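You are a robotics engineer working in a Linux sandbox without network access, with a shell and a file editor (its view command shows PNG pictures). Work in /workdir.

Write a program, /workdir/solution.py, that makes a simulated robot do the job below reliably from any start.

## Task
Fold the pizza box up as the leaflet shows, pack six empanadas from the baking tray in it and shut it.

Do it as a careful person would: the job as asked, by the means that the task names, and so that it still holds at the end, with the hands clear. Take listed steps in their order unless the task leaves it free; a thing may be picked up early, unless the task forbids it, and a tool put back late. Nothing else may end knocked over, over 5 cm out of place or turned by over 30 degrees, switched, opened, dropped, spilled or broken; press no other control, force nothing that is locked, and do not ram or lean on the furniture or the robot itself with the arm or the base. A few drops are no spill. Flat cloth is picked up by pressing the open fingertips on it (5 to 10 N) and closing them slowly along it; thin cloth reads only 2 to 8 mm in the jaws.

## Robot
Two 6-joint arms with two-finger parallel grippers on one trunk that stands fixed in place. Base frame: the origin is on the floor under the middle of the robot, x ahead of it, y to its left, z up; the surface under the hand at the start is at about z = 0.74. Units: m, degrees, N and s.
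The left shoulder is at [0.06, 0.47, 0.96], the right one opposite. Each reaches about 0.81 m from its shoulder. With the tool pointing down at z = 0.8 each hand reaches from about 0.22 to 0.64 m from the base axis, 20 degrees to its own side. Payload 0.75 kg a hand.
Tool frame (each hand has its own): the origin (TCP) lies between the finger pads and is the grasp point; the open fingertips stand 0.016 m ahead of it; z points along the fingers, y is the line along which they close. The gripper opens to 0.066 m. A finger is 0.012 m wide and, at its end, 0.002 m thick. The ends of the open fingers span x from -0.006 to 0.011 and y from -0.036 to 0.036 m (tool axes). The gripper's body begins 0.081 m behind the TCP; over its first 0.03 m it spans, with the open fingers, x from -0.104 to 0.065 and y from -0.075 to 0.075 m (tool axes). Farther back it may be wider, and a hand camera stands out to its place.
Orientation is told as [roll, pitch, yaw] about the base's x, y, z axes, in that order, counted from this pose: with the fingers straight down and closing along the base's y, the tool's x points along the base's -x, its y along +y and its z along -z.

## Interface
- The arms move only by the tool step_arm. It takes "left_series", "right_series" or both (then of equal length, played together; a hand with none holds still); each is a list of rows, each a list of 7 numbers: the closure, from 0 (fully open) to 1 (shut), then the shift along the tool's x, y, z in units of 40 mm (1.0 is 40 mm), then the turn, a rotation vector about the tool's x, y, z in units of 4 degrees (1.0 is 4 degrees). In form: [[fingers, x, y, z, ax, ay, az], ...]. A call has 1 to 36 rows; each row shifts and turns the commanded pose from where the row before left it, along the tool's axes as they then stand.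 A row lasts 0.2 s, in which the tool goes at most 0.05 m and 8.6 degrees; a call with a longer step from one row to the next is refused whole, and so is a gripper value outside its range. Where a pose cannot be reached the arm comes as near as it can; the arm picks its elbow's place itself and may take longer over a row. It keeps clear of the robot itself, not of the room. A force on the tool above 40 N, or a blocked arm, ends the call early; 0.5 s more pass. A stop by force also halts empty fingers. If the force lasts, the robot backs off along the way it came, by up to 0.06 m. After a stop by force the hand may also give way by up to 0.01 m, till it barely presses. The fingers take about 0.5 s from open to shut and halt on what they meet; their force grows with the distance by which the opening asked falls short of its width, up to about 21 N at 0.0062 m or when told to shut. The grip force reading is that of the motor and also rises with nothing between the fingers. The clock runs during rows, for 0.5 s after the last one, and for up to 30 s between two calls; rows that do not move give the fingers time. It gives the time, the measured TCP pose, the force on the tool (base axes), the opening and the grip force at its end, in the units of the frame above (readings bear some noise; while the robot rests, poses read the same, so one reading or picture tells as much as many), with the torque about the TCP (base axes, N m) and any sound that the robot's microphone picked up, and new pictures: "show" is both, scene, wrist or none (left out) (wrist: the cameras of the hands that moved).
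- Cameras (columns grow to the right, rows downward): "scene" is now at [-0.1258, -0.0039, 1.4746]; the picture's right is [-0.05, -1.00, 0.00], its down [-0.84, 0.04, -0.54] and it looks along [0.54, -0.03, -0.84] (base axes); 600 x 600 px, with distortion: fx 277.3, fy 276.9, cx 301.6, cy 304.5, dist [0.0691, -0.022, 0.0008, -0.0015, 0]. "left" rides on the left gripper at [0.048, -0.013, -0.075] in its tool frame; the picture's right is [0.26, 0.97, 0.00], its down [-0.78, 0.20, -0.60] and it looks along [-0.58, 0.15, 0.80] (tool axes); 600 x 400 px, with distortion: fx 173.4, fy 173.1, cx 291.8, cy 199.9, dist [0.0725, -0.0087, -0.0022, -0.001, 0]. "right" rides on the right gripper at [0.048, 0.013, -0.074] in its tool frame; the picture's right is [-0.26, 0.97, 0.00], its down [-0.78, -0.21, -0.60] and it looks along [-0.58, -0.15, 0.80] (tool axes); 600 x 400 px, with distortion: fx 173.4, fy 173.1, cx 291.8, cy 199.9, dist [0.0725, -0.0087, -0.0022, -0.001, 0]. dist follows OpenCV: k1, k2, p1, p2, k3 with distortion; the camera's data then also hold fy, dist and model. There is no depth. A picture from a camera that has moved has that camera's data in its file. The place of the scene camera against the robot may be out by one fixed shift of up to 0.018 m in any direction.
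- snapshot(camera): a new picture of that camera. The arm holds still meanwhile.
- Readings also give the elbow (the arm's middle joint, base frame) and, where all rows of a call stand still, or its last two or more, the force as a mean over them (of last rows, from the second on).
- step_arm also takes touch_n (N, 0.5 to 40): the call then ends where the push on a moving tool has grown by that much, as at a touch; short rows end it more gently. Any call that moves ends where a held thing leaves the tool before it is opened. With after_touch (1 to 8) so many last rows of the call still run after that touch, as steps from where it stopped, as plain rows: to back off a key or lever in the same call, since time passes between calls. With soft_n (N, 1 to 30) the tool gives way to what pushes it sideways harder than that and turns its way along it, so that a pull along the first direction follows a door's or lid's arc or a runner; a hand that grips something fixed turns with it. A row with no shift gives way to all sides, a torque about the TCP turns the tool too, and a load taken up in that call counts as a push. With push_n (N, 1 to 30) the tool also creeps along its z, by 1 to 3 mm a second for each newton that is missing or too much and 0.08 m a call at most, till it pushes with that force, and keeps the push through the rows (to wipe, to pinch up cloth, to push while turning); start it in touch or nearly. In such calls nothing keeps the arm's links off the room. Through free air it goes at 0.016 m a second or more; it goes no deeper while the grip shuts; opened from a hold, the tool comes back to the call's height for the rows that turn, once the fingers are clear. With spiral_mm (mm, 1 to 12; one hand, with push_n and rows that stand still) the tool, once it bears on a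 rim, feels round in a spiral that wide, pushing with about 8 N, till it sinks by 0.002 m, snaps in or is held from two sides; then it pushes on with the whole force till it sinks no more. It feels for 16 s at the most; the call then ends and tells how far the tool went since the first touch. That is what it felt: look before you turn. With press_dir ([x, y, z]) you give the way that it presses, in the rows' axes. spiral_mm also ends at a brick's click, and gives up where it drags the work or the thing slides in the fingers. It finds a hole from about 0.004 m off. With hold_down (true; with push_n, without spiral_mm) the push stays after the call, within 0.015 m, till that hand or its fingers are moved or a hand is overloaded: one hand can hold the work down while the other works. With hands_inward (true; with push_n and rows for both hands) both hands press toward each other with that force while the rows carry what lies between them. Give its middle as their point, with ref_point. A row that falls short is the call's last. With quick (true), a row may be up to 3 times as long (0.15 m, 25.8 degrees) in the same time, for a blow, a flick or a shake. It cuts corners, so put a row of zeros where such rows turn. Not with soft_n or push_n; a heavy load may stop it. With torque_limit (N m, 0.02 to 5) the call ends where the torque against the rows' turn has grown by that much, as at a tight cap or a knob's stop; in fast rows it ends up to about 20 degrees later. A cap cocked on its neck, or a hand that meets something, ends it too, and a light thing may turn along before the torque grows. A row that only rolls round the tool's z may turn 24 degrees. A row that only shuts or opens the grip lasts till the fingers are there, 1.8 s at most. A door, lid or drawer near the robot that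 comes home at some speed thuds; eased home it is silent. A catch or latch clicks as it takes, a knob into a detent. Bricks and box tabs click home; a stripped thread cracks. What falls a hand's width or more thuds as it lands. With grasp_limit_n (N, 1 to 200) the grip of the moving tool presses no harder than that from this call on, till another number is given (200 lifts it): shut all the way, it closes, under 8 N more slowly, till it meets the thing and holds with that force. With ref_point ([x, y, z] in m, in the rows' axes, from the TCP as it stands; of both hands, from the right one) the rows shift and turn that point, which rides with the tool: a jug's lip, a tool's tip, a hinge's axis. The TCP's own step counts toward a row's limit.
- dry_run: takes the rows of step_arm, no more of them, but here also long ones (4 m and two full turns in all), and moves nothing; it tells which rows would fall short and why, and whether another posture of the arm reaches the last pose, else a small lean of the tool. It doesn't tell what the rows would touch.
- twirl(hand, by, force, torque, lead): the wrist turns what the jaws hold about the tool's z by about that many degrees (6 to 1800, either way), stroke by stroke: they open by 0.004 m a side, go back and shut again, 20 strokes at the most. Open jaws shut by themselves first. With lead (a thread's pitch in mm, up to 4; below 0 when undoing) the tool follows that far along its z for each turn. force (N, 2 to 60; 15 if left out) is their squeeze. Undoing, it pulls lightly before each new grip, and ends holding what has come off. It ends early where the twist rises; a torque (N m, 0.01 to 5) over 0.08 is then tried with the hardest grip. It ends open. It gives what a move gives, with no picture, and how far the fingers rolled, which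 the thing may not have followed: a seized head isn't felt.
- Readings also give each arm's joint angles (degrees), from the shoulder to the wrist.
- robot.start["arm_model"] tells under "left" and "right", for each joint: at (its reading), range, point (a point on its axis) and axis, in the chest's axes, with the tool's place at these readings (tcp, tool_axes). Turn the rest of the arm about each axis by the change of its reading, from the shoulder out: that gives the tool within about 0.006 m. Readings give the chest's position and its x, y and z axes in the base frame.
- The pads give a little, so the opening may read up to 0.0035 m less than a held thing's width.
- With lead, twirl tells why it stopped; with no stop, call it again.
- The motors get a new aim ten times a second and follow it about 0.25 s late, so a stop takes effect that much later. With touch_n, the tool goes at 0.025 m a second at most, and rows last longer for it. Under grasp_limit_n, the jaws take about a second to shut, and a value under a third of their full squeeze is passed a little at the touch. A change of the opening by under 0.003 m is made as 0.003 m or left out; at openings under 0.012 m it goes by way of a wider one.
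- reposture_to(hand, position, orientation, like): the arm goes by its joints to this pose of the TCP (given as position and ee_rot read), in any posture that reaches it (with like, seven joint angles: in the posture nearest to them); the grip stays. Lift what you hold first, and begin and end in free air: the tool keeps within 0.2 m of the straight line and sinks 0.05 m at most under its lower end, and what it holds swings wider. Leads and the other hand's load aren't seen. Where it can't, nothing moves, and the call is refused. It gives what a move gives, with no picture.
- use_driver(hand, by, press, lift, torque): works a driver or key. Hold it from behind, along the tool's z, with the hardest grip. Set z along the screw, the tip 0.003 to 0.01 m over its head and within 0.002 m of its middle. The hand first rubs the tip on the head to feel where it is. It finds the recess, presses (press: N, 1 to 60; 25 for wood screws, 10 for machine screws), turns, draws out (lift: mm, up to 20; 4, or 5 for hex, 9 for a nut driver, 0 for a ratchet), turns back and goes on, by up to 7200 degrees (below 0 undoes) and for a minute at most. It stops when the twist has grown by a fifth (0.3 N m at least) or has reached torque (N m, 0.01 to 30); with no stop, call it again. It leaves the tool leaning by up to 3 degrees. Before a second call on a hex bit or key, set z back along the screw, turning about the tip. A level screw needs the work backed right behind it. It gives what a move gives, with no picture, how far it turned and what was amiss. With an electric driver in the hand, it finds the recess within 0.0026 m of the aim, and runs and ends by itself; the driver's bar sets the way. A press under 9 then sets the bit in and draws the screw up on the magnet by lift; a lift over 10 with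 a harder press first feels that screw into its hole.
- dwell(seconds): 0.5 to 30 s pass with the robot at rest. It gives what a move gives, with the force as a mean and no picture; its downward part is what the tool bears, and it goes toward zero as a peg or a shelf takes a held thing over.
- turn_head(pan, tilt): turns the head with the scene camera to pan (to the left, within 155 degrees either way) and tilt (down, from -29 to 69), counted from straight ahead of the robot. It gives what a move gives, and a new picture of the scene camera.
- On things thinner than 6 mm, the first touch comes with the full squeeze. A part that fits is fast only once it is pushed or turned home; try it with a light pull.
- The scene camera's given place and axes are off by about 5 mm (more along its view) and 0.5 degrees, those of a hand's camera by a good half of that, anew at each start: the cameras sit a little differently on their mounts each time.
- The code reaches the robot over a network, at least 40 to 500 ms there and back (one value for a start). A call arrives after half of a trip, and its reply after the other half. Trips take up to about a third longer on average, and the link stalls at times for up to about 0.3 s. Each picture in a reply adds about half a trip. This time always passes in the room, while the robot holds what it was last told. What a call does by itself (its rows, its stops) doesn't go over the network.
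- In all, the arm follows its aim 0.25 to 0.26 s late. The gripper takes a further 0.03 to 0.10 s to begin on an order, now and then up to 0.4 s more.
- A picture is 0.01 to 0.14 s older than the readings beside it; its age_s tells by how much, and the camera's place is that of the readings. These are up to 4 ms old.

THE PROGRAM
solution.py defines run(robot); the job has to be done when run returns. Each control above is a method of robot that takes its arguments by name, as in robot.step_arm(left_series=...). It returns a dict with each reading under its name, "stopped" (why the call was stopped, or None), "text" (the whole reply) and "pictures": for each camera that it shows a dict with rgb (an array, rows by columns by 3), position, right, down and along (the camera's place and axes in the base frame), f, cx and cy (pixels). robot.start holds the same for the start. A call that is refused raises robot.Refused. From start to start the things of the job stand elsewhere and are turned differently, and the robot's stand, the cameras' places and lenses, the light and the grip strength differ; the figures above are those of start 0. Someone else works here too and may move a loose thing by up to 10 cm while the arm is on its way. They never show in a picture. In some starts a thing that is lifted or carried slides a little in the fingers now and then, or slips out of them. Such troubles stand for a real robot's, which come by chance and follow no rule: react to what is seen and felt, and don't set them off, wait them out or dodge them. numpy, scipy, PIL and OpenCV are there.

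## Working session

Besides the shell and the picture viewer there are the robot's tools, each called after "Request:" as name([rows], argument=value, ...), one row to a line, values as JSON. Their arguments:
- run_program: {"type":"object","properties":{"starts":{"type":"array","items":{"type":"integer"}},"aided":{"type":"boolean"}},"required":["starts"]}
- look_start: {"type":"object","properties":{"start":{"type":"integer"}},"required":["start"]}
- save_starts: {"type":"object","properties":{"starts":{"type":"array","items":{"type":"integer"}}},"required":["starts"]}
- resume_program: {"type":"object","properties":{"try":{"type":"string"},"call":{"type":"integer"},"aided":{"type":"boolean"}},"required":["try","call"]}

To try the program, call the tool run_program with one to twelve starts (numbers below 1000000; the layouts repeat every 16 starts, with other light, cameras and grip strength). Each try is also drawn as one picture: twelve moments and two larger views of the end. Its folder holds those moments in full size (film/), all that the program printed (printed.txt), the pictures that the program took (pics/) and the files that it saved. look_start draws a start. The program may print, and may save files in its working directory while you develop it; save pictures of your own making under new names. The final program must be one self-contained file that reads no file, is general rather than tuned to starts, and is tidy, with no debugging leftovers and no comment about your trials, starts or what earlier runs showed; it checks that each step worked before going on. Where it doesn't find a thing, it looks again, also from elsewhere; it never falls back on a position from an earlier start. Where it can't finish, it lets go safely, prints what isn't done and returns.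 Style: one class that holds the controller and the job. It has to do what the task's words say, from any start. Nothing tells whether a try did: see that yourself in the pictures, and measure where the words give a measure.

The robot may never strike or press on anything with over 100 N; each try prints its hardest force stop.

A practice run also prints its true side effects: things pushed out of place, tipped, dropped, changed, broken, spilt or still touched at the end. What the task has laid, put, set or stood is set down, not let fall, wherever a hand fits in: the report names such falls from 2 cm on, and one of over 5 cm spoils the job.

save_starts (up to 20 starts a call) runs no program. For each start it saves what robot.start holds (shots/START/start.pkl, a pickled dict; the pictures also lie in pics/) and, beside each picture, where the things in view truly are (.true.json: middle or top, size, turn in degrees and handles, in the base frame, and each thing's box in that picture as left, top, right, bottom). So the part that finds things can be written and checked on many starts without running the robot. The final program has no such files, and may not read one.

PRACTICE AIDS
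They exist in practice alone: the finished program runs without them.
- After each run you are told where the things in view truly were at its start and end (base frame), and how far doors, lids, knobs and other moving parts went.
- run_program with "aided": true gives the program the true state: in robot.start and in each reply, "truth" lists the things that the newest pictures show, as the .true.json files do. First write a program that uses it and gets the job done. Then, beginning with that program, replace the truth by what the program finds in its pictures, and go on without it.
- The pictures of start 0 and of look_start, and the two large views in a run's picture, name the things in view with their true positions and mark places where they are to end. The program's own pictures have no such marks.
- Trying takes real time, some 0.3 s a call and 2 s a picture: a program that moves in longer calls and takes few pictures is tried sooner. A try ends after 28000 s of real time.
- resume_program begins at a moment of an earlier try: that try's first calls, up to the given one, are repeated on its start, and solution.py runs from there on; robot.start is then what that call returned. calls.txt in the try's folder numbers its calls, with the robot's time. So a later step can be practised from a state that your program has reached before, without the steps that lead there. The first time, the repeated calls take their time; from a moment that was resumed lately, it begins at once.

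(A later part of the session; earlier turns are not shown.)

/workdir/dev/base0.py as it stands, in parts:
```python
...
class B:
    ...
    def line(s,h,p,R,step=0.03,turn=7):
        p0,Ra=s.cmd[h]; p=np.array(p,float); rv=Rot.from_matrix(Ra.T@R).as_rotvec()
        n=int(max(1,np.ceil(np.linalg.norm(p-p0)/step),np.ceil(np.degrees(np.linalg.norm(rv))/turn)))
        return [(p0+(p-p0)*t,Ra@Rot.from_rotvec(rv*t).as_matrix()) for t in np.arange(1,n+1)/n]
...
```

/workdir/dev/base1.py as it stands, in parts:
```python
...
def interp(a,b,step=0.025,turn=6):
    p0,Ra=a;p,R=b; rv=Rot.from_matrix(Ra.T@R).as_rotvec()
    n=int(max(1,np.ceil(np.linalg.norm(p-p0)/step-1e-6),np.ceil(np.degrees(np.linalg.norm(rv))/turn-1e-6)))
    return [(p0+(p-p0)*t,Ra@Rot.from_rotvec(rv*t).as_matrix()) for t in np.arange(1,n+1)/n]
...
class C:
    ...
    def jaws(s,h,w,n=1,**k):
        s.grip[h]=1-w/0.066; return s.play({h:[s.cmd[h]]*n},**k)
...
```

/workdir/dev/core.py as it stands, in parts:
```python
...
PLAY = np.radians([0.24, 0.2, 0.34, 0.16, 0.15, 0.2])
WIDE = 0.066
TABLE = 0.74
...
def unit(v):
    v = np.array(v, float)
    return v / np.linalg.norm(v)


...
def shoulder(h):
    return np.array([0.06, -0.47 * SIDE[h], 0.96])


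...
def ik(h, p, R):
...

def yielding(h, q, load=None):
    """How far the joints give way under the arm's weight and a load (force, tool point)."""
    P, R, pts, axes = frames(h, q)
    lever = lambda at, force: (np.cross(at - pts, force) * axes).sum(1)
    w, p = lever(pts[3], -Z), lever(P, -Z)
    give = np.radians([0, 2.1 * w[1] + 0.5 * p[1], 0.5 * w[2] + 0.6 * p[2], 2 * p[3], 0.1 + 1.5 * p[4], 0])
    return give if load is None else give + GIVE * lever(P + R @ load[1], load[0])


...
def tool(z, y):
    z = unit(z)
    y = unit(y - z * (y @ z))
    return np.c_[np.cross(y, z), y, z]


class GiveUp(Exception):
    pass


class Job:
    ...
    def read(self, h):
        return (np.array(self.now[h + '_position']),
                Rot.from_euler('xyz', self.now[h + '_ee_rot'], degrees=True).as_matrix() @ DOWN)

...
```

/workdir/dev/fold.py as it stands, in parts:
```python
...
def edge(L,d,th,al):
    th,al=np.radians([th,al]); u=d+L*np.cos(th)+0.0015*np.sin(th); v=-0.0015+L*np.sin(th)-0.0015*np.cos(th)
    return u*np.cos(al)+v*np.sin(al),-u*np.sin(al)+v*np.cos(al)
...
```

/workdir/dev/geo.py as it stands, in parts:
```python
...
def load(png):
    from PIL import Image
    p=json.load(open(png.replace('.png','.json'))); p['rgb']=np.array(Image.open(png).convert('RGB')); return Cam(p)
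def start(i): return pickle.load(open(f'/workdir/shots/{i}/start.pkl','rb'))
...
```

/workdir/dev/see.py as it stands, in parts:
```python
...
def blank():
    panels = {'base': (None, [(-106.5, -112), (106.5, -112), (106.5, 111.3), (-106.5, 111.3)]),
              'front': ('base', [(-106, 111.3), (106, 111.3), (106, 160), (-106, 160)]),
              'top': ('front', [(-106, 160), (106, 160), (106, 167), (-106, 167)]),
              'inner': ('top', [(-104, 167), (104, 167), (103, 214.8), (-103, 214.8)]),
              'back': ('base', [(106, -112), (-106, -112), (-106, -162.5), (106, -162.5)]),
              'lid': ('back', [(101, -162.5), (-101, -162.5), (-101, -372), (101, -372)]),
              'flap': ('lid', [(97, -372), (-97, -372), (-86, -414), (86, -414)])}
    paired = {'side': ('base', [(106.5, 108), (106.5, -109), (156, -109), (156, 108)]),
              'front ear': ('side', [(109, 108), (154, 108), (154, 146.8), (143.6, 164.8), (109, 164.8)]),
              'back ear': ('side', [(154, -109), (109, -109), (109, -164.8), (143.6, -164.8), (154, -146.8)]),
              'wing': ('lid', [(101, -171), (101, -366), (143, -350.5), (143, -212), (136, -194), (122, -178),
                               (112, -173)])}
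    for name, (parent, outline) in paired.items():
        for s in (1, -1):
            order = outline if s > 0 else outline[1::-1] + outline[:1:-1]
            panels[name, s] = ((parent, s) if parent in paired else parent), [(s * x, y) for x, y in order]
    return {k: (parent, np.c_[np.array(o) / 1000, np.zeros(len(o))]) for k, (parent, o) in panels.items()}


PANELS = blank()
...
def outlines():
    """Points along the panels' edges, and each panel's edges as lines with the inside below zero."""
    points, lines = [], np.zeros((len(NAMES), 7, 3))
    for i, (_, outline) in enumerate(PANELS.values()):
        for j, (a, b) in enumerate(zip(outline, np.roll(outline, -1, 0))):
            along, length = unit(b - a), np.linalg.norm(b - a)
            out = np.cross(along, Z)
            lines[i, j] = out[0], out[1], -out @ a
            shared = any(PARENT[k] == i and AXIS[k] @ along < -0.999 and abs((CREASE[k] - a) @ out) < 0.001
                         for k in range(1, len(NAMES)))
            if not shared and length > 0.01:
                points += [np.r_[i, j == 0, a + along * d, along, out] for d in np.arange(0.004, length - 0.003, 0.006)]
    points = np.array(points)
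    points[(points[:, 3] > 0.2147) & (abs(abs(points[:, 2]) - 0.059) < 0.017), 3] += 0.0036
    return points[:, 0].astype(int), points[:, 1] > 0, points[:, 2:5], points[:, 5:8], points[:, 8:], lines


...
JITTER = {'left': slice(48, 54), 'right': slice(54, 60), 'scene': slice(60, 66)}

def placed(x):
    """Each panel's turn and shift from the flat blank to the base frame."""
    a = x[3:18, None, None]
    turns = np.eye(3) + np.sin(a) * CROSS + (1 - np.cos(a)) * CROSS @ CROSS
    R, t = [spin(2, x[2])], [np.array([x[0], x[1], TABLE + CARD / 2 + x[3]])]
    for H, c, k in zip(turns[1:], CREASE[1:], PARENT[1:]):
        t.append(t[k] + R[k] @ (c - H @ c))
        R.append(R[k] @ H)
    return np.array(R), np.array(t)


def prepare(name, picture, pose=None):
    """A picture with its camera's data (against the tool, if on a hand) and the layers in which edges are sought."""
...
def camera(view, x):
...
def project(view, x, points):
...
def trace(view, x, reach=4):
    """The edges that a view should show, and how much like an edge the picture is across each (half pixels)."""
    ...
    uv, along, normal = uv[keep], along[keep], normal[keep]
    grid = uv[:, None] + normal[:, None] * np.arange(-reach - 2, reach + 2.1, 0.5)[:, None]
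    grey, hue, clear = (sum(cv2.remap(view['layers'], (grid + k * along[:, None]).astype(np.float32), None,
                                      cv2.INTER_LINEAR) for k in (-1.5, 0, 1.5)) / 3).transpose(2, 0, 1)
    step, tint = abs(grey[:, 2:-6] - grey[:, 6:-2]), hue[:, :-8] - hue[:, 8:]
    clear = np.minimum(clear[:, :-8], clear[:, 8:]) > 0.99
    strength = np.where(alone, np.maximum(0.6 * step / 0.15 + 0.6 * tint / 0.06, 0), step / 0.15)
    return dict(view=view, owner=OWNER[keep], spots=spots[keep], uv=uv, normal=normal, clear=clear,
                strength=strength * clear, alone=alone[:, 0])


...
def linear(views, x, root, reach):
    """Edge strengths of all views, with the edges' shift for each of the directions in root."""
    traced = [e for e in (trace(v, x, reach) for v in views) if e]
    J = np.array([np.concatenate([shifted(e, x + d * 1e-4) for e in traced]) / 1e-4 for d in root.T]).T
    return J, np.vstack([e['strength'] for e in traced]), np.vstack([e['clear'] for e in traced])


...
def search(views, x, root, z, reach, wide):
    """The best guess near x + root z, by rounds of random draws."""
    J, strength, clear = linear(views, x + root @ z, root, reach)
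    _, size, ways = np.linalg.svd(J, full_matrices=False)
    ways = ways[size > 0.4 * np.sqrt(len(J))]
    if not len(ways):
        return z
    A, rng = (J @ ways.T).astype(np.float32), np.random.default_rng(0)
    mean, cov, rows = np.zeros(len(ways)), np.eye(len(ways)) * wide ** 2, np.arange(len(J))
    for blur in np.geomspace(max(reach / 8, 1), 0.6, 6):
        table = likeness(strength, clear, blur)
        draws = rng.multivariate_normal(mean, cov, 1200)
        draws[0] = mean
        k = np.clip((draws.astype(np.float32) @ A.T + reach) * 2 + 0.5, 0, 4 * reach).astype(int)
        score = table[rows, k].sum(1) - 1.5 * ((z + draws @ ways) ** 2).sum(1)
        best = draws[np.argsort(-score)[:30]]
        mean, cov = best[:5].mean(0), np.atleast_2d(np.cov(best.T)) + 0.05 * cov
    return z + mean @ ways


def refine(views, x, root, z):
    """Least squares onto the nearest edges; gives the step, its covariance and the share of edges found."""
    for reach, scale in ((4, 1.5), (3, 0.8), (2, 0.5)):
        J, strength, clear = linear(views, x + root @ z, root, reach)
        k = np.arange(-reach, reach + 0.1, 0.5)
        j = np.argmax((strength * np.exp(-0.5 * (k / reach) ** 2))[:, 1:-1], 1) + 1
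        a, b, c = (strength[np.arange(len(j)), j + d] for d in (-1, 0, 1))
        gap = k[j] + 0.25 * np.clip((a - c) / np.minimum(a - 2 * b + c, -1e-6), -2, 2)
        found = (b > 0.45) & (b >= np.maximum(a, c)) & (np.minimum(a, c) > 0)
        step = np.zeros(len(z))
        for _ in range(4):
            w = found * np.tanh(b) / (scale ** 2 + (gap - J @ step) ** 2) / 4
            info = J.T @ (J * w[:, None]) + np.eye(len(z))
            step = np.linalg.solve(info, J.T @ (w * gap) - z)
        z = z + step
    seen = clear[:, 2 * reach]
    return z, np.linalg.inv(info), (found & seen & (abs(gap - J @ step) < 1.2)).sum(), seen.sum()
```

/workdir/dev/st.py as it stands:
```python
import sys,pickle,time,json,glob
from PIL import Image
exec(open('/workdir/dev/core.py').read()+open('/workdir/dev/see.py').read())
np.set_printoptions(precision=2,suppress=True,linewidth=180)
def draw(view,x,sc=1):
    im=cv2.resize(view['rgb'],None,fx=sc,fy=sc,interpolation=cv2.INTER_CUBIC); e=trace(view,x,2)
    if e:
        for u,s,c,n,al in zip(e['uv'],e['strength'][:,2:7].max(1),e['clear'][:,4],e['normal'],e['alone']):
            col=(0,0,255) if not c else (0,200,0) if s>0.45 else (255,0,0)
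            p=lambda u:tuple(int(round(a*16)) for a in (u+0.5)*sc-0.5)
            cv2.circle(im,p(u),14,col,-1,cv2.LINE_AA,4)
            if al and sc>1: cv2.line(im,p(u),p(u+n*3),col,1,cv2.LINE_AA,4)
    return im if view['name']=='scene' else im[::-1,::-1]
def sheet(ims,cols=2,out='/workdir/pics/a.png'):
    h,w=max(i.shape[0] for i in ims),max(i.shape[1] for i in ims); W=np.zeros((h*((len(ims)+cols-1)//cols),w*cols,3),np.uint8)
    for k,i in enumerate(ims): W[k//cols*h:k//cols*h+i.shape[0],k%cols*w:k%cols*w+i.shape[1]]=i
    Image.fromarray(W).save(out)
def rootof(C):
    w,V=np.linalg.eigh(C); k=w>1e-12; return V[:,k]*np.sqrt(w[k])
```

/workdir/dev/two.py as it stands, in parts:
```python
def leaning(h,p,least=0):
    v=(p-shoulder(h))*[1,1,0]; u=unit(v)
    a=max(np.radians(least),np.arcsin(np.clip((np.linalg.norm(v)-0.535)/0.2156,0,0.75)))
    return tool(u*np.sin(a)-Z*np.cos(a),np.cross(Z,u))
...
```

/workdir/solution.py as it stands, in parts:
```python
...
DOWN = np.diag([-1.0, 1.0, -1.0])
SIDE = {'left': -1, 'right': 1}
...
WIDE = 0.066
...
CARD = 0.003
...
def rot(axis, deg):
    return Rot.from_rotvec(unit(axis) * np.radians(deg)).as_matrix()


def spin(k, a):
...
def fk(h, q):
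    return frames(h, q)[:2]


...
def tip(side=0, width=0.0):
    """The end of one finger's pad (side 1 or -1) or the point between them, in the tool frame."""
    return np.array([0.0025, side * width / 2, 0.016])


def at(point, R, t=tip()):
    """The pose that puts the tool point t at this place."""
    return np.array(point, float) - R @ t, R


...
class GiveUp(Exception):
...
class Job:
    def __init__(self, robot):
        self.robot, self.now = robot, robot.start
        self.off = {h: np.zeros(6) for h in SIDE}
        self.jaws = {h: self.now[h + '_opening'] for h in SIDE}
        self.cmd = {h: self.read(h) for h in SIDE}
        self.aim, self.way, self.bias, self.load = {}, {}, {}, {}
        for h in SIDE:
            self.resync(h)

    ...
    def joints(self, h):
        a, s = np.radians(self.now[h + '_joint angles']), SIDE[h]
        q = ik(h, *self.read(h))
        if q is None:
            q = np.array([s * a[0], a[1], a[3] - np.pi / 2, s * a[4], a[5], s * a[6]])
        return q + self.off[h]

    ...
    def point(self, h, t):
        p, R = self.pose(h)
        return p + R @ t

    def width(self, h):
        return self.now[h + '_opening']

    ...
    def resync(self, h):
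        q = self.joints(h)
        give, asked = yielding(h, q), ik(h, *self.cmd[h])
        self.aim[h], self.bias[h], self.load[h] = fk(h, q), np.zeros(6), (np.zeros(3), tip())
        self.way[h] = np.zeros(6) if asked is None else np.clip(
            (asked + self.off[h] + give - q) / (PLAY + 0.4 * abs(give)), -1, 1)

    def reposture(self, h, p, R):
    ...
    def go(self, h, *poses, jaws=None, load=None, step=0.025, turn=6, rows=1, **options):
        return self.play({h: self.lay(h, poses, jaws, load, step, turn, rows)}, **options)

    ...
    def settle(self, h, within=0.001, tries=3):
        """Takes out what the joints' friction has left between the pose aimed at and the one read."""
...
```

```bash
cd /workdir; df -h . | tail -1; mkdir -p src; python3 - <<'E'
s=open('dev/core.py').read()
i=s.index('class GiveUp')
head,core=s[:i],s[i:]
head=head.replace('''def yielding(''','''def reachable(h, pose):
    q = ik(h, *pose)
    return q is not None and bool(((LOWEST < q) & (q < HIGHEST)).all())


def yielding(''').replace("WIDE = 0.066","LOWEST, HIGHEST = np.radians([[-170, -100, -74, -170, 12, -170], [170, 66, 84, 170, 122, 170]])\nWIDE = 0.066")
head+='''def leaning(h, p, least=0):
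    """The hand's natural posture at a place: fingers down, leaning outward as far as the reach needs."""
    v = (p - shoulder(h)) * [1, 1, 0]
    a = max(np.radians(least), np.arcsin(np.clip((np.linalg.norm(v) - 0.535) / 0.2156, 0, 0.75)))
    return tool(unit(v) * np.sin(a) - Z * np.cos(a), np.cross(Z, v))
'''
open('src/a_head.py','w').write(head)
open('src/c_core.py','w').write('\n\n'+core)
s=open('dev/see.py').read()
for a,b in [("(-106, 111.3), (106, 111.3), (106, 160), (-106, 160)","(-107.5, 111.3), (107.5, 111.3), (107.5, 160), (-107.5, 160)"),
 ("(-104, 167), (104, 167), (103, 214.8), (-103, 214.8)","(-103, 167), (103, 167), (102, 214.8), (-102, 214.8)"),
 ("(106, -112), (-106, -112), (-106, -162.5), (106, -162.5)","(106.5, -112), (-106.5, -112), (-106.5, -162.5), (106.5, -162.5)"),
 ("(109, 108), (154, 108), (154, 146.8), (143.6, 164.8), (109, 164.8)","(109.3, 108), (154, 108), (154, 147), (143.2, 168), (109.3, 168)"),
 ("(154, -109), (109, -109), (109, -164.8), (143.6, -164.8), (154, -146.8)","(154, -109), (109.8, -109), (109.8, -164.8), (143, -164.8), (154, -146)"),
 ("(101, -171), (101, -366), (143, -350.5), (143, -212), (136, -194), (122, -178),\n                               (112, -173)","(101, -169), (101, -367), (143, -351), (143, -213), (135, -194), (122, -177.5),\n                               (112, -171)"),
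 ("+= 0.0036","+= 0.0031"),
 ("strength=strength * clear, alone=alone[:, 0])","strength=strength * clear, weight=np.minimum(length[keep, 0] * 15, 1))"),
 ("return J, np.vstack([e['strength'] for e in traced]), np.vstack([e['clear'] for e in traced])","return J, *(np.concatenate([e[k] for e in traced]) for k in ('strength', 'clear', 'weight'))"),
 ("J, strength, clear = linear","J, strength, clear, weight = linear"),
 ("table[rows, k].sum(1) - 1.5 *","table[rows, k] @ weight - 1.0 *"),
 ("w = found * np.tanh(b) /","w = weight * found * np.tanh(b) /"),
 ("""    seen = clear[:, 2 * reach]
    return z, np.linalg.inv(info), (found & seen & (abs(gap - J @ step) < 1.2)).sum(), seen.sum()
""","""    seen = weight * clear[:, 2 * reach]
    return z, np.linalg.inv(info), seen @ (found & (abs(gap - J @ step) < 1.2)) / (seen.sum() + 10)


def agreement(views, x):
    traced = [e for e in (trace(v, x, 1) for v in views) if e]
    return sum((e['weight'] * e['clear'][:, 2]) @ (np.tanh(e['strength'].max(1)) - 0.5) for e in traced)


def from_above(view, x, image, z, cell):
    \"\"\"The picture as laid on a level plane; rows run along the base's x, columns along its y.\"\"\"
    u, v = np.meshgrid(np.arange(*AREA[0], cell), np.arange(*AREA[1], cell), indexing='ij')
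    uv = project(view, x, np.c_[u.ravel(), v.ravel(), np.full(u.size, z)])
    return cv2.remap(image, uv.reshape(*u.shape, 2).astype(np.float32), None, cv2.INTER_LINEAR)


def locate(view, x, yaws, cell=0.005):
    \"\"\"Where on the table the box's shape, as now folded, best covers what looks like card.\"\"\"
    grey, hue, clear, warm = from_above(view, x, np.dstack([view['layers'], view['warm']]), TABLE, cell).transpose(2, 0, 1)
    brown = (clear > 0.9) & (warm > 0.2)
    card = np.clip((grey - np.median(grey[brown])) / 0.4, -0.5, 0.5) + np.clip((hue - np.median(hue[brown])) / 0.08, -1, 1)
    card, eye, found = np.where(brown, card, 0).astype(np.float32), camera(view, x)[0], []
    for yaw in yaws:
        shape = np.zeros((201, 201), np.float32)
        for (_, outline), R, t in zip(PANELS.values(), *placed(np.r_[x[:2], yaw, x[3:]])):
            corners = outline @ R.T + t - eye
            corners = (eye + corners * (TABLE - eye[2]) / corners[:, 2:])[:, :2] - x[:2]
            cv2.fillConvexPoly(shape, np.round(corners[:, ::-1] / cell + 100).astype(np.int32), 1)
        score = cv2.filter2D(card, -1, shape - cv2.GaussianBlur(shape, (0, 0), 5), borderType=cv2.BORDER_CONSTANT)
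        found.append((score.max(), *(AREA[:, 0] + np.array(np.unravel_index(score.argmax(), score.shape)) * cell), yaw))
    return np.r_[max(found)[1:], x[3:]]
"""),
 ("\n\ndef placed(x):","AREA = np.array([[0.05, 0.85], [-0.75, 0.65]])\n\n\ndef placed(x):"),
 ]:
    assert a in s,a
    s=s.replace(a,b)
open('src/b_see.py','w').write(s)
s=open('dev/st.py').read()
s=s.replace("exec(open('/workdir/dev/core.py').read()+open('/workdir/dev/see.py').read())","exec(open('/workdir/src/a_head.py').read()+open('/workdir/src/b_see.py').read())").replace("e['alone']","e['weight']").replace("            if al and sc>1: cv2.line(im,p(u),p(u+n*3),col,1,cv2.LINE_AA,4)\n","")
open('dev/st.py','w').write(s)
E
cat > dev/t4.py <<'E'
from st import *
ims=[]
for i in range(16):
    S=pickle.load(open(f'../shots/{i}/start.pkl','rb')); T=json.load(open(f'../shots/{i}/pics/000_scene.true.json'))['things']; t=[a for a in T if a['name']=='pizza box'][0]
    v=prepare('scene',S['pictures']['scene']); x=np.zeros(66); x[:2]=0.42,-0.1; t0=time.time()
    x=locate(v,x,np.radians(np.arange(-180,180,4))); t1=time.time()
    sg=np.zeros(66); sg[:3]=0.01,0.01,0.04; sg[JITTER['scene']]=[0.006]*3+[0.006]*3; root=np.diag(sg)[:,sg>0]
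    z=search([v],x,root,np.zeros(9),12,1); z,_,sh=refine([v],x,root,z); y=x+root@z
    print(i,((y[:2]-t['centre'][:2])*1000).round(0),round(np.degrees(y[2])),t['yaw'],'%.2f %.1fs'%(sh,t1-t0),[round(a) for a in S['head pan, tilt']])
E
cd dev; python3 t4.py
```

```text
/dev/vda        252G  2.5G   79G   3% /
0 [ 8. -6.] 0 -180.0 0.72 0.3s [-3, 57]
1 [12. -9.] -44 135.0 0.52 0.3s [-3, 54]
2 [4. 8.] 0 -180.0 0.68 0.3s [5, 54]
3 [13.  1.] 0 -180.0 0.64 0.3s [0, 47]
4 [-0.  5.] 0 -180.0 0.63 0.3s [11, 46]
5 [-2. -5.] -1 -180.0 0.53 0.3s [6, 41]
6 [ 4. -9.] 0 -180.0 0.69 0.3s [10, 45]
7 [ 8. -5.] 1 -180.0 0.57 0.3s [7, 62]
8 [ 6. -2.] 0 -180.0 0.63 0.3s [9, 59]
9 [-5.  3.] 0 -180.0 0.63 0.3s [7, 56]
10 [ 12. -12.] -1 -180.0 0.43 0.3s [1, 60]
11 [16.  6.] 0 -180.0 0.63 0.3s [2, 49]
12 [ 5. -7.] 0 -180.0 0.65 0.3s [4, 61]
13 [ 4. 14.] 0 -180.0 0.75 0.3s [11, 45]
14 [ 13. -13.] 0 -180.0 0.50 0.3s [10, 65]
15 [3. 8.] 0 -180.0 0.61 0.3s [1, 61]
```

```bash
cd /workdir; python3 - <<'E'
s=open('src/c_core.py').read()
s=s.replace("        self.off = {h: np.zeros(6) for h in SIDE}\n","        self.x = np.r_[0.42, -0.1, np.zeros(64)]\n").replace("self.off[h]","self.x[OFFSET[h]]")
s=s.replace("""        self.aim, self.way, self.bias, self.load = {}, {}, {}, {}
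""","""        self.aim, self.way, self.bias, self.load = {}, {}, {}, {}
        self.push = 0
""")
s+='''
    def travel(self, h, pose, jaws=None):
        """A move through free air, joint by joint."""
        if not reachable(h, pose):
            raise GiveUp('a place is out of reach')
        a, b = ik(h, *self.aim[h]), ik(h, *pose)
        n = int(abs(b - a).max() / 0.11) + 1
        self.go(h, *[fk(h, a + (b - a) * (k + 1) / n) for k in range(n)], jaws=jaws, step=0.045, turn=8.2)

    def rise(self, h, z=0.86):
        p, R = self.aim[h]
        if p[2] < z - 0.005:
            self.go(h, (p + Z * 0.004, R), (np.r_[p[:2], z], R))

    def over(self, h, pose, z=0.86, jaws=None):
        """Goes to a pose by way of the height z, unless it is close by."""
        p, R = pose
        if np.linalg.norm((p - self.aim[h][0])[:2]) > 0.035 or np.trace(R.T @ self.aim[h][1]) < 2.5:
            self.rise(h, z)
            self.travel(h, (np.r_[p[:2], max(z, p[2])], R), jaws)
        self.go(h, pose, jaws=jaws)

    def park(self, h):
        self.rise(h, 0.88)
        self.travel(h, (np.array([0.33, -0.53 * SIDE[h], 1.0]), DOWN), WIDE)
'''
open('src/c_core.py','w').write(s)
E
cat > src/d_look.py <<'E'

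    # ---- seeing
    def view(self, name):
        self.now = {**self.now, **self.robot.snapshot(camera=name)}
        return prepare(name, self.now['pictures'][name], self.read(name) if name in SIDE else None)

    def box(self):
        return np.r_[self.x[:2], TABLE + self.x[3]], spin(2, self.x[2])

    def spot(self, x, y, z):
        c, B = self.box()
        return c + B @ [x, y, z]

    def angle(self, name):
        return np.degrees(self.x[ANGLE[name]])

    def survey(self):
        """Finds the blank, then uses it as a target to learn the errors of the joints and cameras."""
        for h in SIDE:
            self.park(h)
        spread = np.zeros(66)
        spread[3], spread[MOUNT['scene']] = 0.001, [0.008] * 3 + [0.007] * 3
        for h in SIDE:
            spread[OFFSET[h]], spread[MOUNT[h]] = np.radians([1.4, 0.8, 0.8, 2.5, 2.5, 2.5]), [0.003] * 3 + [0.004] * 3
        cov = self.anchor(np.diag(spread ** 2))
        for h in ('right', 'left'):
            good = 0
            for x, y, z, out, aside, yaw in VIEWS[h]:
                p = self.spot(x, y, z)
                R = leaning(h, p * 0 + shoulder(h) + unit((p - shoulder(h)) * [1, 1, 0]) * 0.1)
                R = rot(-R[:, 0], aside) @ rot(R[:, 1], -out) @ rot(Z, yaw) @ R
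                if not reachable(h, (p, R)):
                    continue
                self.travel(h, (p, R))
                guess, known, share = match([self.view(h)], self.x, cov)
                if share > 0.5:
                    self.x, cov, good = guess, known, good + 1
                else:
                    cov = self.anchor(cov)
            self.resync(h)
            self.park(h)
            if good < 5:
                raise GiveUp(f'the {h} hand camera does not show the blank well enough')

    def anchor(self, cov):
        """Finds the blank afresh with the head, keeping what is known of the robot."""
        cov = cov.copy()
        cov[:3], cov[:, :3] = 0, 0
        cov[:3, :3] = np.diag([0.015, 0.015, 0.05]) ** 2
        for pan in (0, -25, 25, 0):
            self.robot.turn_head(pan=pan, tilt=55)
            scene = self.view('scene')
            guess, known, share = match([scene], locate(scene, self.x, np.radians(np.arange(-180, 180, 4))), cov)
            if share > 0.4:
                self.x = guess
                return known
        raise GiveUp('the blank is not in sight')

    def look(self, *hands, moved=None):
        """Measures the box anew; moved gives the range (degrees) of each crease that has been worked on."""
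        views = [self.view(name) for name in ('scene',) + hands]
        spread = np.r_[0.012, 0.012, 0.04, 0, np.where(self.x[4:18] > 0.1, 0.03, 0), np.zeros(48)]
        guess, _, share = match(views, self.x, np.diag(spread ** 2), moved)
        if share < 0.5:
            start = locate(views[0], self.x, self.x[2] + np.radians(np.arange(-48, 49, 3)))
            guess, _, share = max((guess, _, share), match(views, start, np.diag(spread ** 2), moved), key=lambda m: m[2])
        if share > 0.33:
            self.x = guess
        return share > 0.33

    def hover(self, h, place, moved=None, z=0.86, jaws=None):
        """Brings a hand to a pose that goes with the box, looks from there, and follows if the box has gone."""
        for k in range(4):
            pose = place()
            self.over(h, pose, z, jaws)
            if not self.look(h, moved=moved):
                self.rise(h, 0.94)
                if not self.look(h, moved=moved):
                    self.park(h)
                    self.look(h, moved=moved)
            elif np.linalg.norm(place()[0] - pose[0]) < 0.03:
                return
        raise GiveUp('the box is not where it should be')
E
python3 - <<'E'
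s=open('/workdir/src/d_look.py').read()
s=s.replace("""                R = leaning(h, p * 0 + shoulder(h) + unit((p - shoulder(h)) * [1, 1, 0]) * 0.1)
""","""                R = tool(-Z, np.cross(Z, p - shoulder(h)))
""")
open('/workdir/src/d_look.py','w').write(s)
s=open('/workdir/src/b_see.py').read()
s=s.replace('''def from_above(''','''def match(views, x, cov, moved=None):
    """Fits the estimate to the pictures; gives it with its covariance and the share of the edges that were found."""
    x, cov = x.copy(), cov.copy()
    for view in views:
        cov[JITTER[view['name']], JITTER[view['name']]] = np.diag([0.0007] * 3 + [0.003] * 3) ** 2
    for name in moved or {}:
        cov[ANGLE[name], ANGLE[name]] = 0.15 ** 2
    size, ways = np.linalg.eigh(cov)
    root = ways[:, size > 1e-12] * np.sqrt(size[size > 1e-12])
    if not any(trace(view, x) for view in views):
        return x, cov, 0
    z = search(views, x, root, np.zeros(root.shape[1]), 36, 1)
    z = search(views, x, root, z, 12, 0.3)
    for name, (low, high) in (moved or {}).items():
        now, k = x + root @ z, ANGLE[name]
        angles = np.radians(np.arange(low, high + 1, 2))
        best = max(angles, key=lambda a: agreement(views, np.r_[now[:k], a, now[k + 1:]]) - 3 * abs(a - x[k]))
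        x[k] += best - now[k]
    z, known, share = refine(views, x, root, z)
    x, cov = x + root @ z, root @ known @ root.T
    x[4:18], x[48:], cov[48:], cov[:, 48:] = np.maximum(x[4:18], 0), 0, 0, 0
    return x, cov, share


def from_above(''')
s=s.replace("AREA = np","""# Views of the flat blank: the hand's place on it, its lean outward and aside, and its yaw.
VIEWS = {'right': [(-0.02, -0.14, 0.24, -20, 10, -20), (-0.1, -0.22, 0.24, -10, -20, 80), (0.02, -0.32, 0.1, 0, 40, 80),
                   (-0.04, -0.18, 0.1, 20, 40, 70), (0.06, -0.16, 0.1, -20, -40, 70), (-0.1, 0.02, 0.1, -20, -10, -20),
                   (0.04, -0.02, 0.1, 40, -40, -30), (-0.08, -0.14, 0.18, 40, -20, -90), (0.1, -0.2, 0.18, 30, 40, -90),
                   (-0.04, -0.32, 0.14, -20, 40, -30)],
         'left': [(0.02, 0.2, 0.24, 10, -20, -70), (-0.02, 0, 0.24, 40, -20, 80), (-0.1, 0.02, 0.14, 20, 40, 80),
                  (0, 0.12, 0.08, 20, -40, 90), (-0.08, 0.22, 0.08, -10, -30, 50), (-0.08, 0.22, 0.14, 40, -30, 30),
                  (-0.1, 0.12, 0.14, 10, 40, -20), (0.04, 0.18, 0.1, 10, -30, -90), (-0.04, 0.2, 0.1, -20, -30, -50),
                  (0.04, 0.24, 0.08, 40, -40, -40)]}
AREA = np""")
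open('/workdir/src/b_see.py','w').write(s)
E
cat >> src/a_head.py <<'E'


def rim(length, d, angle, lean):
    """A raised panel's edge from a fingertip that stands d inside its crease: across the jaws, and up the finger."""
    a, b = np.radians([angle, lean])
    u, v = d + length * np.cos(a) + CARD / 2 * np.sin(a), length * np.sin(a) - CARD / 2 * (1 + np.cos(a))
    return u * np.cos(b) + v * np.sin(b), v * np.cos(b) - u * np.sin(b)


def span(length, d, angle, lean):
    """The opening at which the other finger then holds the panel at that angle."""
    if angle <= lean + 90:
        return rim(length, d, angle, lean)[0]
    a, b = np.radians([angle, lean])
    return (d * np.sin(a) + CARD / 2 * (1 + np.cos(a))) / np.sin(a - b)
E
cat > src/e_fold.py <<'E'

    # ---- creasing with one hand: one finger pins the card inside the crease, the other turns the panel up
    def hinge(self, name, along):
        """A place on a crease that lies on the table, the way out, the panel's width, the inner finger and the tool's lean."""
        B, i = self.box()[1], NAMES.index(name)
        out = np.cross(Z, AXIS[i])
        across = B @ (Y if abs(out[1]) > 0.5 else -X)
        K, n = self.spot(*(abs(out) * CREASE[i] + abs(AXIS[i]) * along)), B @ out
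        length = (PANELS['inner' if name == 'top' else name][1] @ out).max() - CREASE[i] @ out
        return K, n, length, -np.sign(n @ across), lambda a: rot(np.cross(n, Z), a) @ tool(-Z, across)

    def bear(self, h, P, R, t, force, aside=0, **options):
        """A move that keeps the tool point t pressed on P with about that force."""
        for _ in range(2):
            if self.go(h, at(P, R, t), load=(Z * self.push + aside, t), **options) or 'left' not in self.now['stopped'][-200:]:
                break
        self.push = np.clip(self.push + 0.4 * (force - self.force(h)[2]), 0.4 * force, 1.25 * force)
        P[2] = self.point(h, t)[2]

    def away(self, h, side, lean):
        t, R = tip(side, self.width(h)), self.aim[h][1]
        P, wide = self.point(h, t), tip(side, WIDE)
        self.go(h, at(P + Z * 0.003, R, t), rows=3)
        self.go(h, at(P + Z * 0.01, R, wide), jaws=[WIDE], step=0.004, rows=3)
        self.go(h, at(P + Z * 0.07, lean(0), wide))

    def lift(self, h, name, along, force):
        """Starts a crease: the outer pad takes the cut edge up by friction."""
        K, n, length, side, lean = self.hinge(name, along)
        inner, outer, E, level = tip(side, WIDE), tip(-side, WIDE), K + n * (length + 0.004), -2.3
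        self.go(h, at(E + Z * 0.01, lean(-7), outer), jaws=WIDE)
        self.settle(h, tries=2)
        self.go(h, at(E - Z * 0.001, lean(-7), outer), load=(Z * 3, outer), step=0.004)
        E = np.r_[E[:2], self.point(h, outer)[2]] - n * 0.007
        self.go(h, at(E, lean(-7), outer), load=(Z * 2, outer), step=0.003)
        P = E - n * WIDE + Z * CARD
        self.go(h, at(P, lean(level - 0.3), inner), load=(Z * 10, inner * [1, 0.3, 1]), turn=1.5)
        P, self.push = self.point(h, inner), force - 5
        self.bear(h, P, lean(level), inner, force, rows=2)
        d, reached = self.width(h) - length, 0
        for a, squeeze in ((0.2, 5), (2, 6.5), (5, 8), (9, 9.5), (13, 9.5), (18, 9), (24, 8), (31, 7), (38, 7), (45, 7)):
            w = d * np.cos(np.radians(a)) + np.sqrt(length ** 2 - (d * np.sin(np.radians(a))) ** 2) - 0.001
            self.bear(h, P, lean(level + a), tip(side, w), force, n * 4, jaws=w - squeeze / 1000, turn=2, rows=2)
            self.note('%d:%.1f/%.0f/%.0f' % (a, (self.width(h) - w) * 1000, self.now[h + '_grip_force'], self.force(h)[2]))
            if self.now[h + '_grip_force'] < 3 or self.width(h) < w - 0.006:
                break
            reached = a
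        self.away(h, side, lean)
        return reached * 1.25

    def bend(self, h, name, along, top):
        """Takes a started crease further, the hand leaning over with the panel's edge."""
        K, n, length, side, lean = self.hinge(name, along)
        start = self.angle(name)
        force, aside, first = np.interp(start, [10, 40], [24, 16]), np.interp(start, [10, 40], [3, 1]), min(0, start / 7.5 - 2.7)
        d = min(length * 0.92, WIDE - 0.004 - rim(length, 0, start, 0)[0])
        w = min(WIDE, rim(length, d, start, 0)[0] + 0.007)
        P = self.pin(h, K - n * d, lean(first), tip(side, w), length * np.sin(np.radians(start)), force)
        d = (K - P) @ n
        up = rim(length, d, start, first)[1]
        for a in (first, 6, 15, 25, 35, 45):
            angles = np.arange(a - 5, a + 90, 0.25)
            angle = min(top, angles[np.argmin([abs(rim(length, d, b, a)[1] - up) for b in angles])])
            w, squeeze = span(length, d, angle, a), np.interp(angle - a, [10, 20, 35, 60], [0.008, 0.0065, 0.004, 0.002])
            self.bear(h, P, lean(a), tip(side, w), force, n * aside, jaws=[w - squeeze], turn=2.5, rows=3)
            self.note('%d:%.0f/%.0f/%.0f' % (a, (self.width(h) - w) * 1000, self.now[h + '_grip_force'], self.force(h)[2]))
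        while 90 < angle < top and rim(length, d, min(top, angle + 12), 45)[0] > 0.002:
            angle = min(top, angle + 12)
            w = span(length, d, angle, 45)
            self.bear(h, P, lean(45), tip(side, w), force, jaws=[max(0, w - 0.003)], rows=3)
        self.away(h, side, lean)
        return angle

    def flatten(self, h, name, along, top):
        """Lays a standing panel over inward, so that it springs back to upright."""
        K, n, length, side, lean = self.hinge(name, along)
        start = self.angle(name)
        d = min(length + 0.003, WIDE - 0.004 - rim(length, 0, start, 0)[0])
        P = self.pin(h, K - n * d, lean(0), tip(side, WIDE), length, 15)
        d = (K - P) @ n
        for angle in np.r_[start + 3, np.arange(100, top - 5, 15), top]:
            u, v = rim(min(length - 0.012, d - 0.008), d, angle, 0)
            v = max(v + 0.001, 0.001)
            a = min(38, np.degrees(np.arctan2(v, u))) if angle > 90 else 20
            w = max(np.hypot(u, v), span(length, d, angle, a)) if angle < 90 + a else np.hypot(u, v)
            self.bear(h, P, lean(a), tip(side, w), np.interp(angle, [100, 150], [15, 20]), jaws=[min(WIDE, w - 0.001)],
                      turn=3, rows=2)
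        self.note('d%.0f top%.0f a%.0f:%.0f/%.0f/%.0f' % (d * 1000, top, a, (self.width(h) - w) * 1000, self.now[h + '_grip_force'], self.force(h)[2]))
        self.away(h, side, lean)
        return top

    def pin(self, h, P, R, t, clear, force):
        """Sets the inner fingertip down on the card at P and presses; gives where it has come to stand."""
        self.go(h, at(P + Z * max(0.012, clear + 0.008), R, t), jaws=2 * abs(t[1]))
        self.settle(h, tries=2)
        self.go(h, at(P + Z * 0.008, R, t), at(P + Z * 0.002, R, t), load=(Z * 5, t), step=0.006)
        P, self.push = self.point(h, t), force - 4
        self.bear(h, P, R, t, force, rows=2)
        return P

    def drag(self, h, where, goal, across):
        """Slides the box over the table to (x, y, yaw) with two fingertips pressed on it."""
        pose = lambda z: at(self.spot(*where, z), tool(-Z, self.box()[1] @ across))
        self.over(h, pose(0.015), jaws=0.05)
        self.go(h, pose(0.002), load=(Z * 10, tip()), step=0.005)
        P, R = self.point(h, tip()), self.aim[h][1]
        turn = spin(2, goal[2] - self.x[2])
        Q = np.r_[goal[:2], 0] + turn @ (P - np.r_[self.x[:2], 0])
        self.go(h, at(Q, turn @ R), load=(Z * 10 + unit(Q - P) * 3, tip()), step=0.008, turn=2)
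        self.x[:3] = goal
        self.rise(h, 0.83)

    def crease(self, h, name, along, want, home):
        """Folds a panel up until it stays at about that angle by itself."""
        def above():
            K, n, length, side, lean = self.hinge(name, along)
            return at(K + n * (length - 0.03) + Z * 0.075, lean(0))
        moved, top, force = None, 12 + want / 0.6, 28
        for _ in range(16):
            self.hover(h, above, moved, jaws=WIDE)
            start, moved = self.angle(name), None
            if start > want - 3:
                return
            if np.linalg.norm(self.x[:2] - home[:2]) > 0.014 or abs(self.x[2] - home[2]) > 0.1:
                self.drag(h, (0, np.clip(above()[0][1] - self.x[1], -0.27, 0.05)), home, self.box()[1].T @ self.aim[h][1][:, 1])
                continue
            if start < 8:
                most, force = self.lift(h, name, along, force), min(force + 2, 32)
            elif start < 62:
                most = self.bend(h, name, along, min(top, 140))
            else:
                most, top = self.flatten(h, name, along, top), min(top + 6, 174)
            self.x[ANGLE[name]] = np.radians(max(start, 0.6 * (most - 12)))
            moved = {name: (max(0, start - 10), min(110, self.angle(name) + 25))}
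        raise GiveUp(f'a crease does not fold: {name}')
E
cat > dev/dbg.py <<'E'


import pickle, json
TRUTH={'front':'front wall','top':'wall top','inner':'inner wall','back':'back wall','lid':'lid','flap':'lid flap'}
for _s,_n in ((1,'left '),(-1,'right ')):
    for _a,_b in (('side','side'),('front ear','front ear'),('back ear','back ear'),('wing','lid wing')): TRUTH[_a,_s]=_n+_b
SHORT={k:(k if isinstance(k,str) else ''.join(w[0] for w in k[0].split())+'+-'[k[1]<0]) for k in TRUTH}
_match=match; LAST={}
def match(*a,**k):
    r=_match(*a,**k); LAST['share']=r[2]; LAST['n']=LAST.get('n',0)+1; return r
class Dev(Job):
    def __init__(s,robot,state=None):
        Job.__init__(s,robot); s.seen={}; s.looks=[]; s.count={}; s.buf=[]; s.gauge=np.zeros(2); s.states={}; s.logf=open('log.txt','w'); s.calls=0
        if state:
            for k,v in state.items(): setattr(s,k,np.array(v) if isinstance(v,list) else v)
            for h in SIDE: s.resync(h)
            for h in SIDE: s.reposture(h,s.pose(h)[0]+Z*0.003,s.pose(h)[1])
    def log(s,*a): print(*a,file=s.logf,flush=True)
    def note(s,t): s.buf.append(t)
    def mark(s,name):
        s.states[name]=dict(time=s.now['time'],x=s.x.tolist(),gauge=s.gauge.tolist(),**{k:np.array(getattr(s,k)).tolist() for k in ('food',) if hasattr(s,k)}); json.dump(s.states,open('states.json','w')); s.log('== %s t=%.1f'%(name,s.now['time']))
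    def play(s,plans,**k):
        ok=Job.play(s,plans,**k)
        ex=[l for l in s.now['text'].split('\n') if not l.startswith(('time','left_','right_','chest','head','stops so far','left joints','right joints'))]
        if ex: s.note('>>%s'%[e[:300 if 'reach' in e else 70] for e in ex])
        return ok
    def view(s,name):
        v=Job.view(s,name); s.count[name]=s.count.get(name,0)+1
        for x in s.now.get('truth',[]): s.seen[x['name']]=dict(x,t=s.now['time'])
        s.vs=getattr(s,'vs',[])[-3:]+[dict(name=name,pose=s.read(name) if name in SIDE else None,pic={k:(cv2.imencode('.png',a)[1] if k=='rgb' else a) for k,a in s.now['pictures'][name].items()},truth=s.now.get('truth'))]
        return v
    def ang(s,n): return s.seen.get('pizza box '+TRUTH[n],{'now':0})['now']
    def survey(s):
        Job.survey(s)
        if 'pizza box' in s.seen: s.gauge=s.x[:2]-s.seen['pizza box']['centre'][:2]
        s.log('survey',(s.gauge*1000).round(1),*[np.degrees(s.x[OFFSET[h]]).round(1) for h in SIDE],*[(s.x[MOUNT[h]][:3]*1000).round(1) for h in MOUNT],round(s.x[3]*1000,1))
    def look(s,*hands,moved=None):
        x0=s.x.copy(); LAST['n']=0; ok=Job.look(s,*hands,moved=moved); b=s.seen.get('pizza box')
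        with open('looks.pkl','ab') as f: pickle.dump(dict(x0=x0,x=s.x.copy(),moved=moved,views=s.vs[-1-len(hands):],seen=dict(s.seen),gauge=s.gauge),f)
        s.looks.append(0)
        if s.buf: s.log('   ',' '.join(s.buf)); s.buf=[]
        an=' '.join('%s=%.0f'%(SHORT[n],s.angle(n))+('[%.0f]'%s.ang(n) if b else '') for n in ANGLE if n in (moved or {}) or b and abs(s.angle(n)-s.ang(n))>4)
        s.log('L%d t%.0f %s%.2f%s (%.0f %.0f %.1f)'%(len(s.looks)-1,s.now['time'],''.join(h[0] for h in hands),LAST['share'],'*'*(LAST['n']-1),*s.x[:2]*1000,np.degrees(s.x[2])),'e(%.0f %.0f %.0f)'%(*(s.x[:2]-s.gauge-b['centre'][:2])*1000,(np.degrees(s.x[2])-b['yaw'])%360-180) if b else '',an)
        return ok
    def show(s,tag,h,side=0):
        t=tip(side,s.width(h)); f=lambda v:'(%s)'%' '.join('%.0f'%x for x in v); c,B=s.box()
        s.log('   ',tag,h[0],'tip',f((s.point(h,t)-c)@B*1000),'err',f((s.point(h,t)-s.aim[h][0]-s.aim[h][1]@t)*1000),'F',f(s.force(h)),'w%.1f/%.0f g%.0f'%(s.width(h)*1000,s.jaws[h]*1000,s.now[h+'_grip_force']),*s.buf); s.buf=[]
STATE=None
E
cat > dev/t.py <<'E'
def run(robot):
    s=Dev(robot,STATE); h='right'
    try:
        if not STATE: s.survey(); s.mark('survey')
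        s.crease(h,('side',-1),-0.07,89,np.array([0.41,-0.11,0])); s.crease(h,('side',1),-0.07,89,np.array([0.40,-0.11,0])); s.park(h); s.mark('sides')
    finally: s.log(*s.buf)
E
cat > mk.sh <<'E'
#!/bin/bash
# usage: mk.sh [test file [run mark]]
cd /workdir; cat src/[a-y]_*.py > solution.py
if [ -z "$1" ]; then cat src/z_run.py >> solution.py; else cat dev/dbg.py >> solution.py
if [ -n "$2" ]; then python3 - "$2" "$3" <<'P'
import json,sys,re,glob
d=glob.glob('/workdir/runs/%s'%sys.argv[1])[0]; st=json.load(open(d+'/states.json'))[sys.argv[2]]; t=st.pop('time')
open('/workdir/solution.py','a').write('STATE=%r\n'%st)
print(d,t,[l[:60] for l in open(d+'/calls.txt') if re.search(r'\b%s\b'%re.escape('%.1f'%t),l[:40])])
P
fi; cat $1 >> solution.py; fi
python3 -c "import ast;ast.parse(open('/workdir/solution.py').read())"
E
chmod +x mk.sh; ./mk.sh dev/t.py; python3 -c "import solution"; head -3 runs/071_start3/calls.txt | cut -c1-200; grep -h -m1 "left the tool" runs/0[3-6]*/printed.txt | head -2
```

```text
1 2.0 s step_arm
2 7.3 s step_arm
3 7.4 s snapshot
  >> ['stopped in row 3 (right hand): the held thing left the tool; the commanded pose is now the measured one']
  >> ['stopped in row 1 (right hand): the held thing left the tool; the commanded pose is now the measured one']
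```

```bash
cd /workdir; sed -i "s/'left' not in self.now\['stopped'\]\[-200:\]/'left the tool' not in self.now['stopped']/" src/e_fold.py; ./mk.sh dev/t.py
```

```text
(no output)
```

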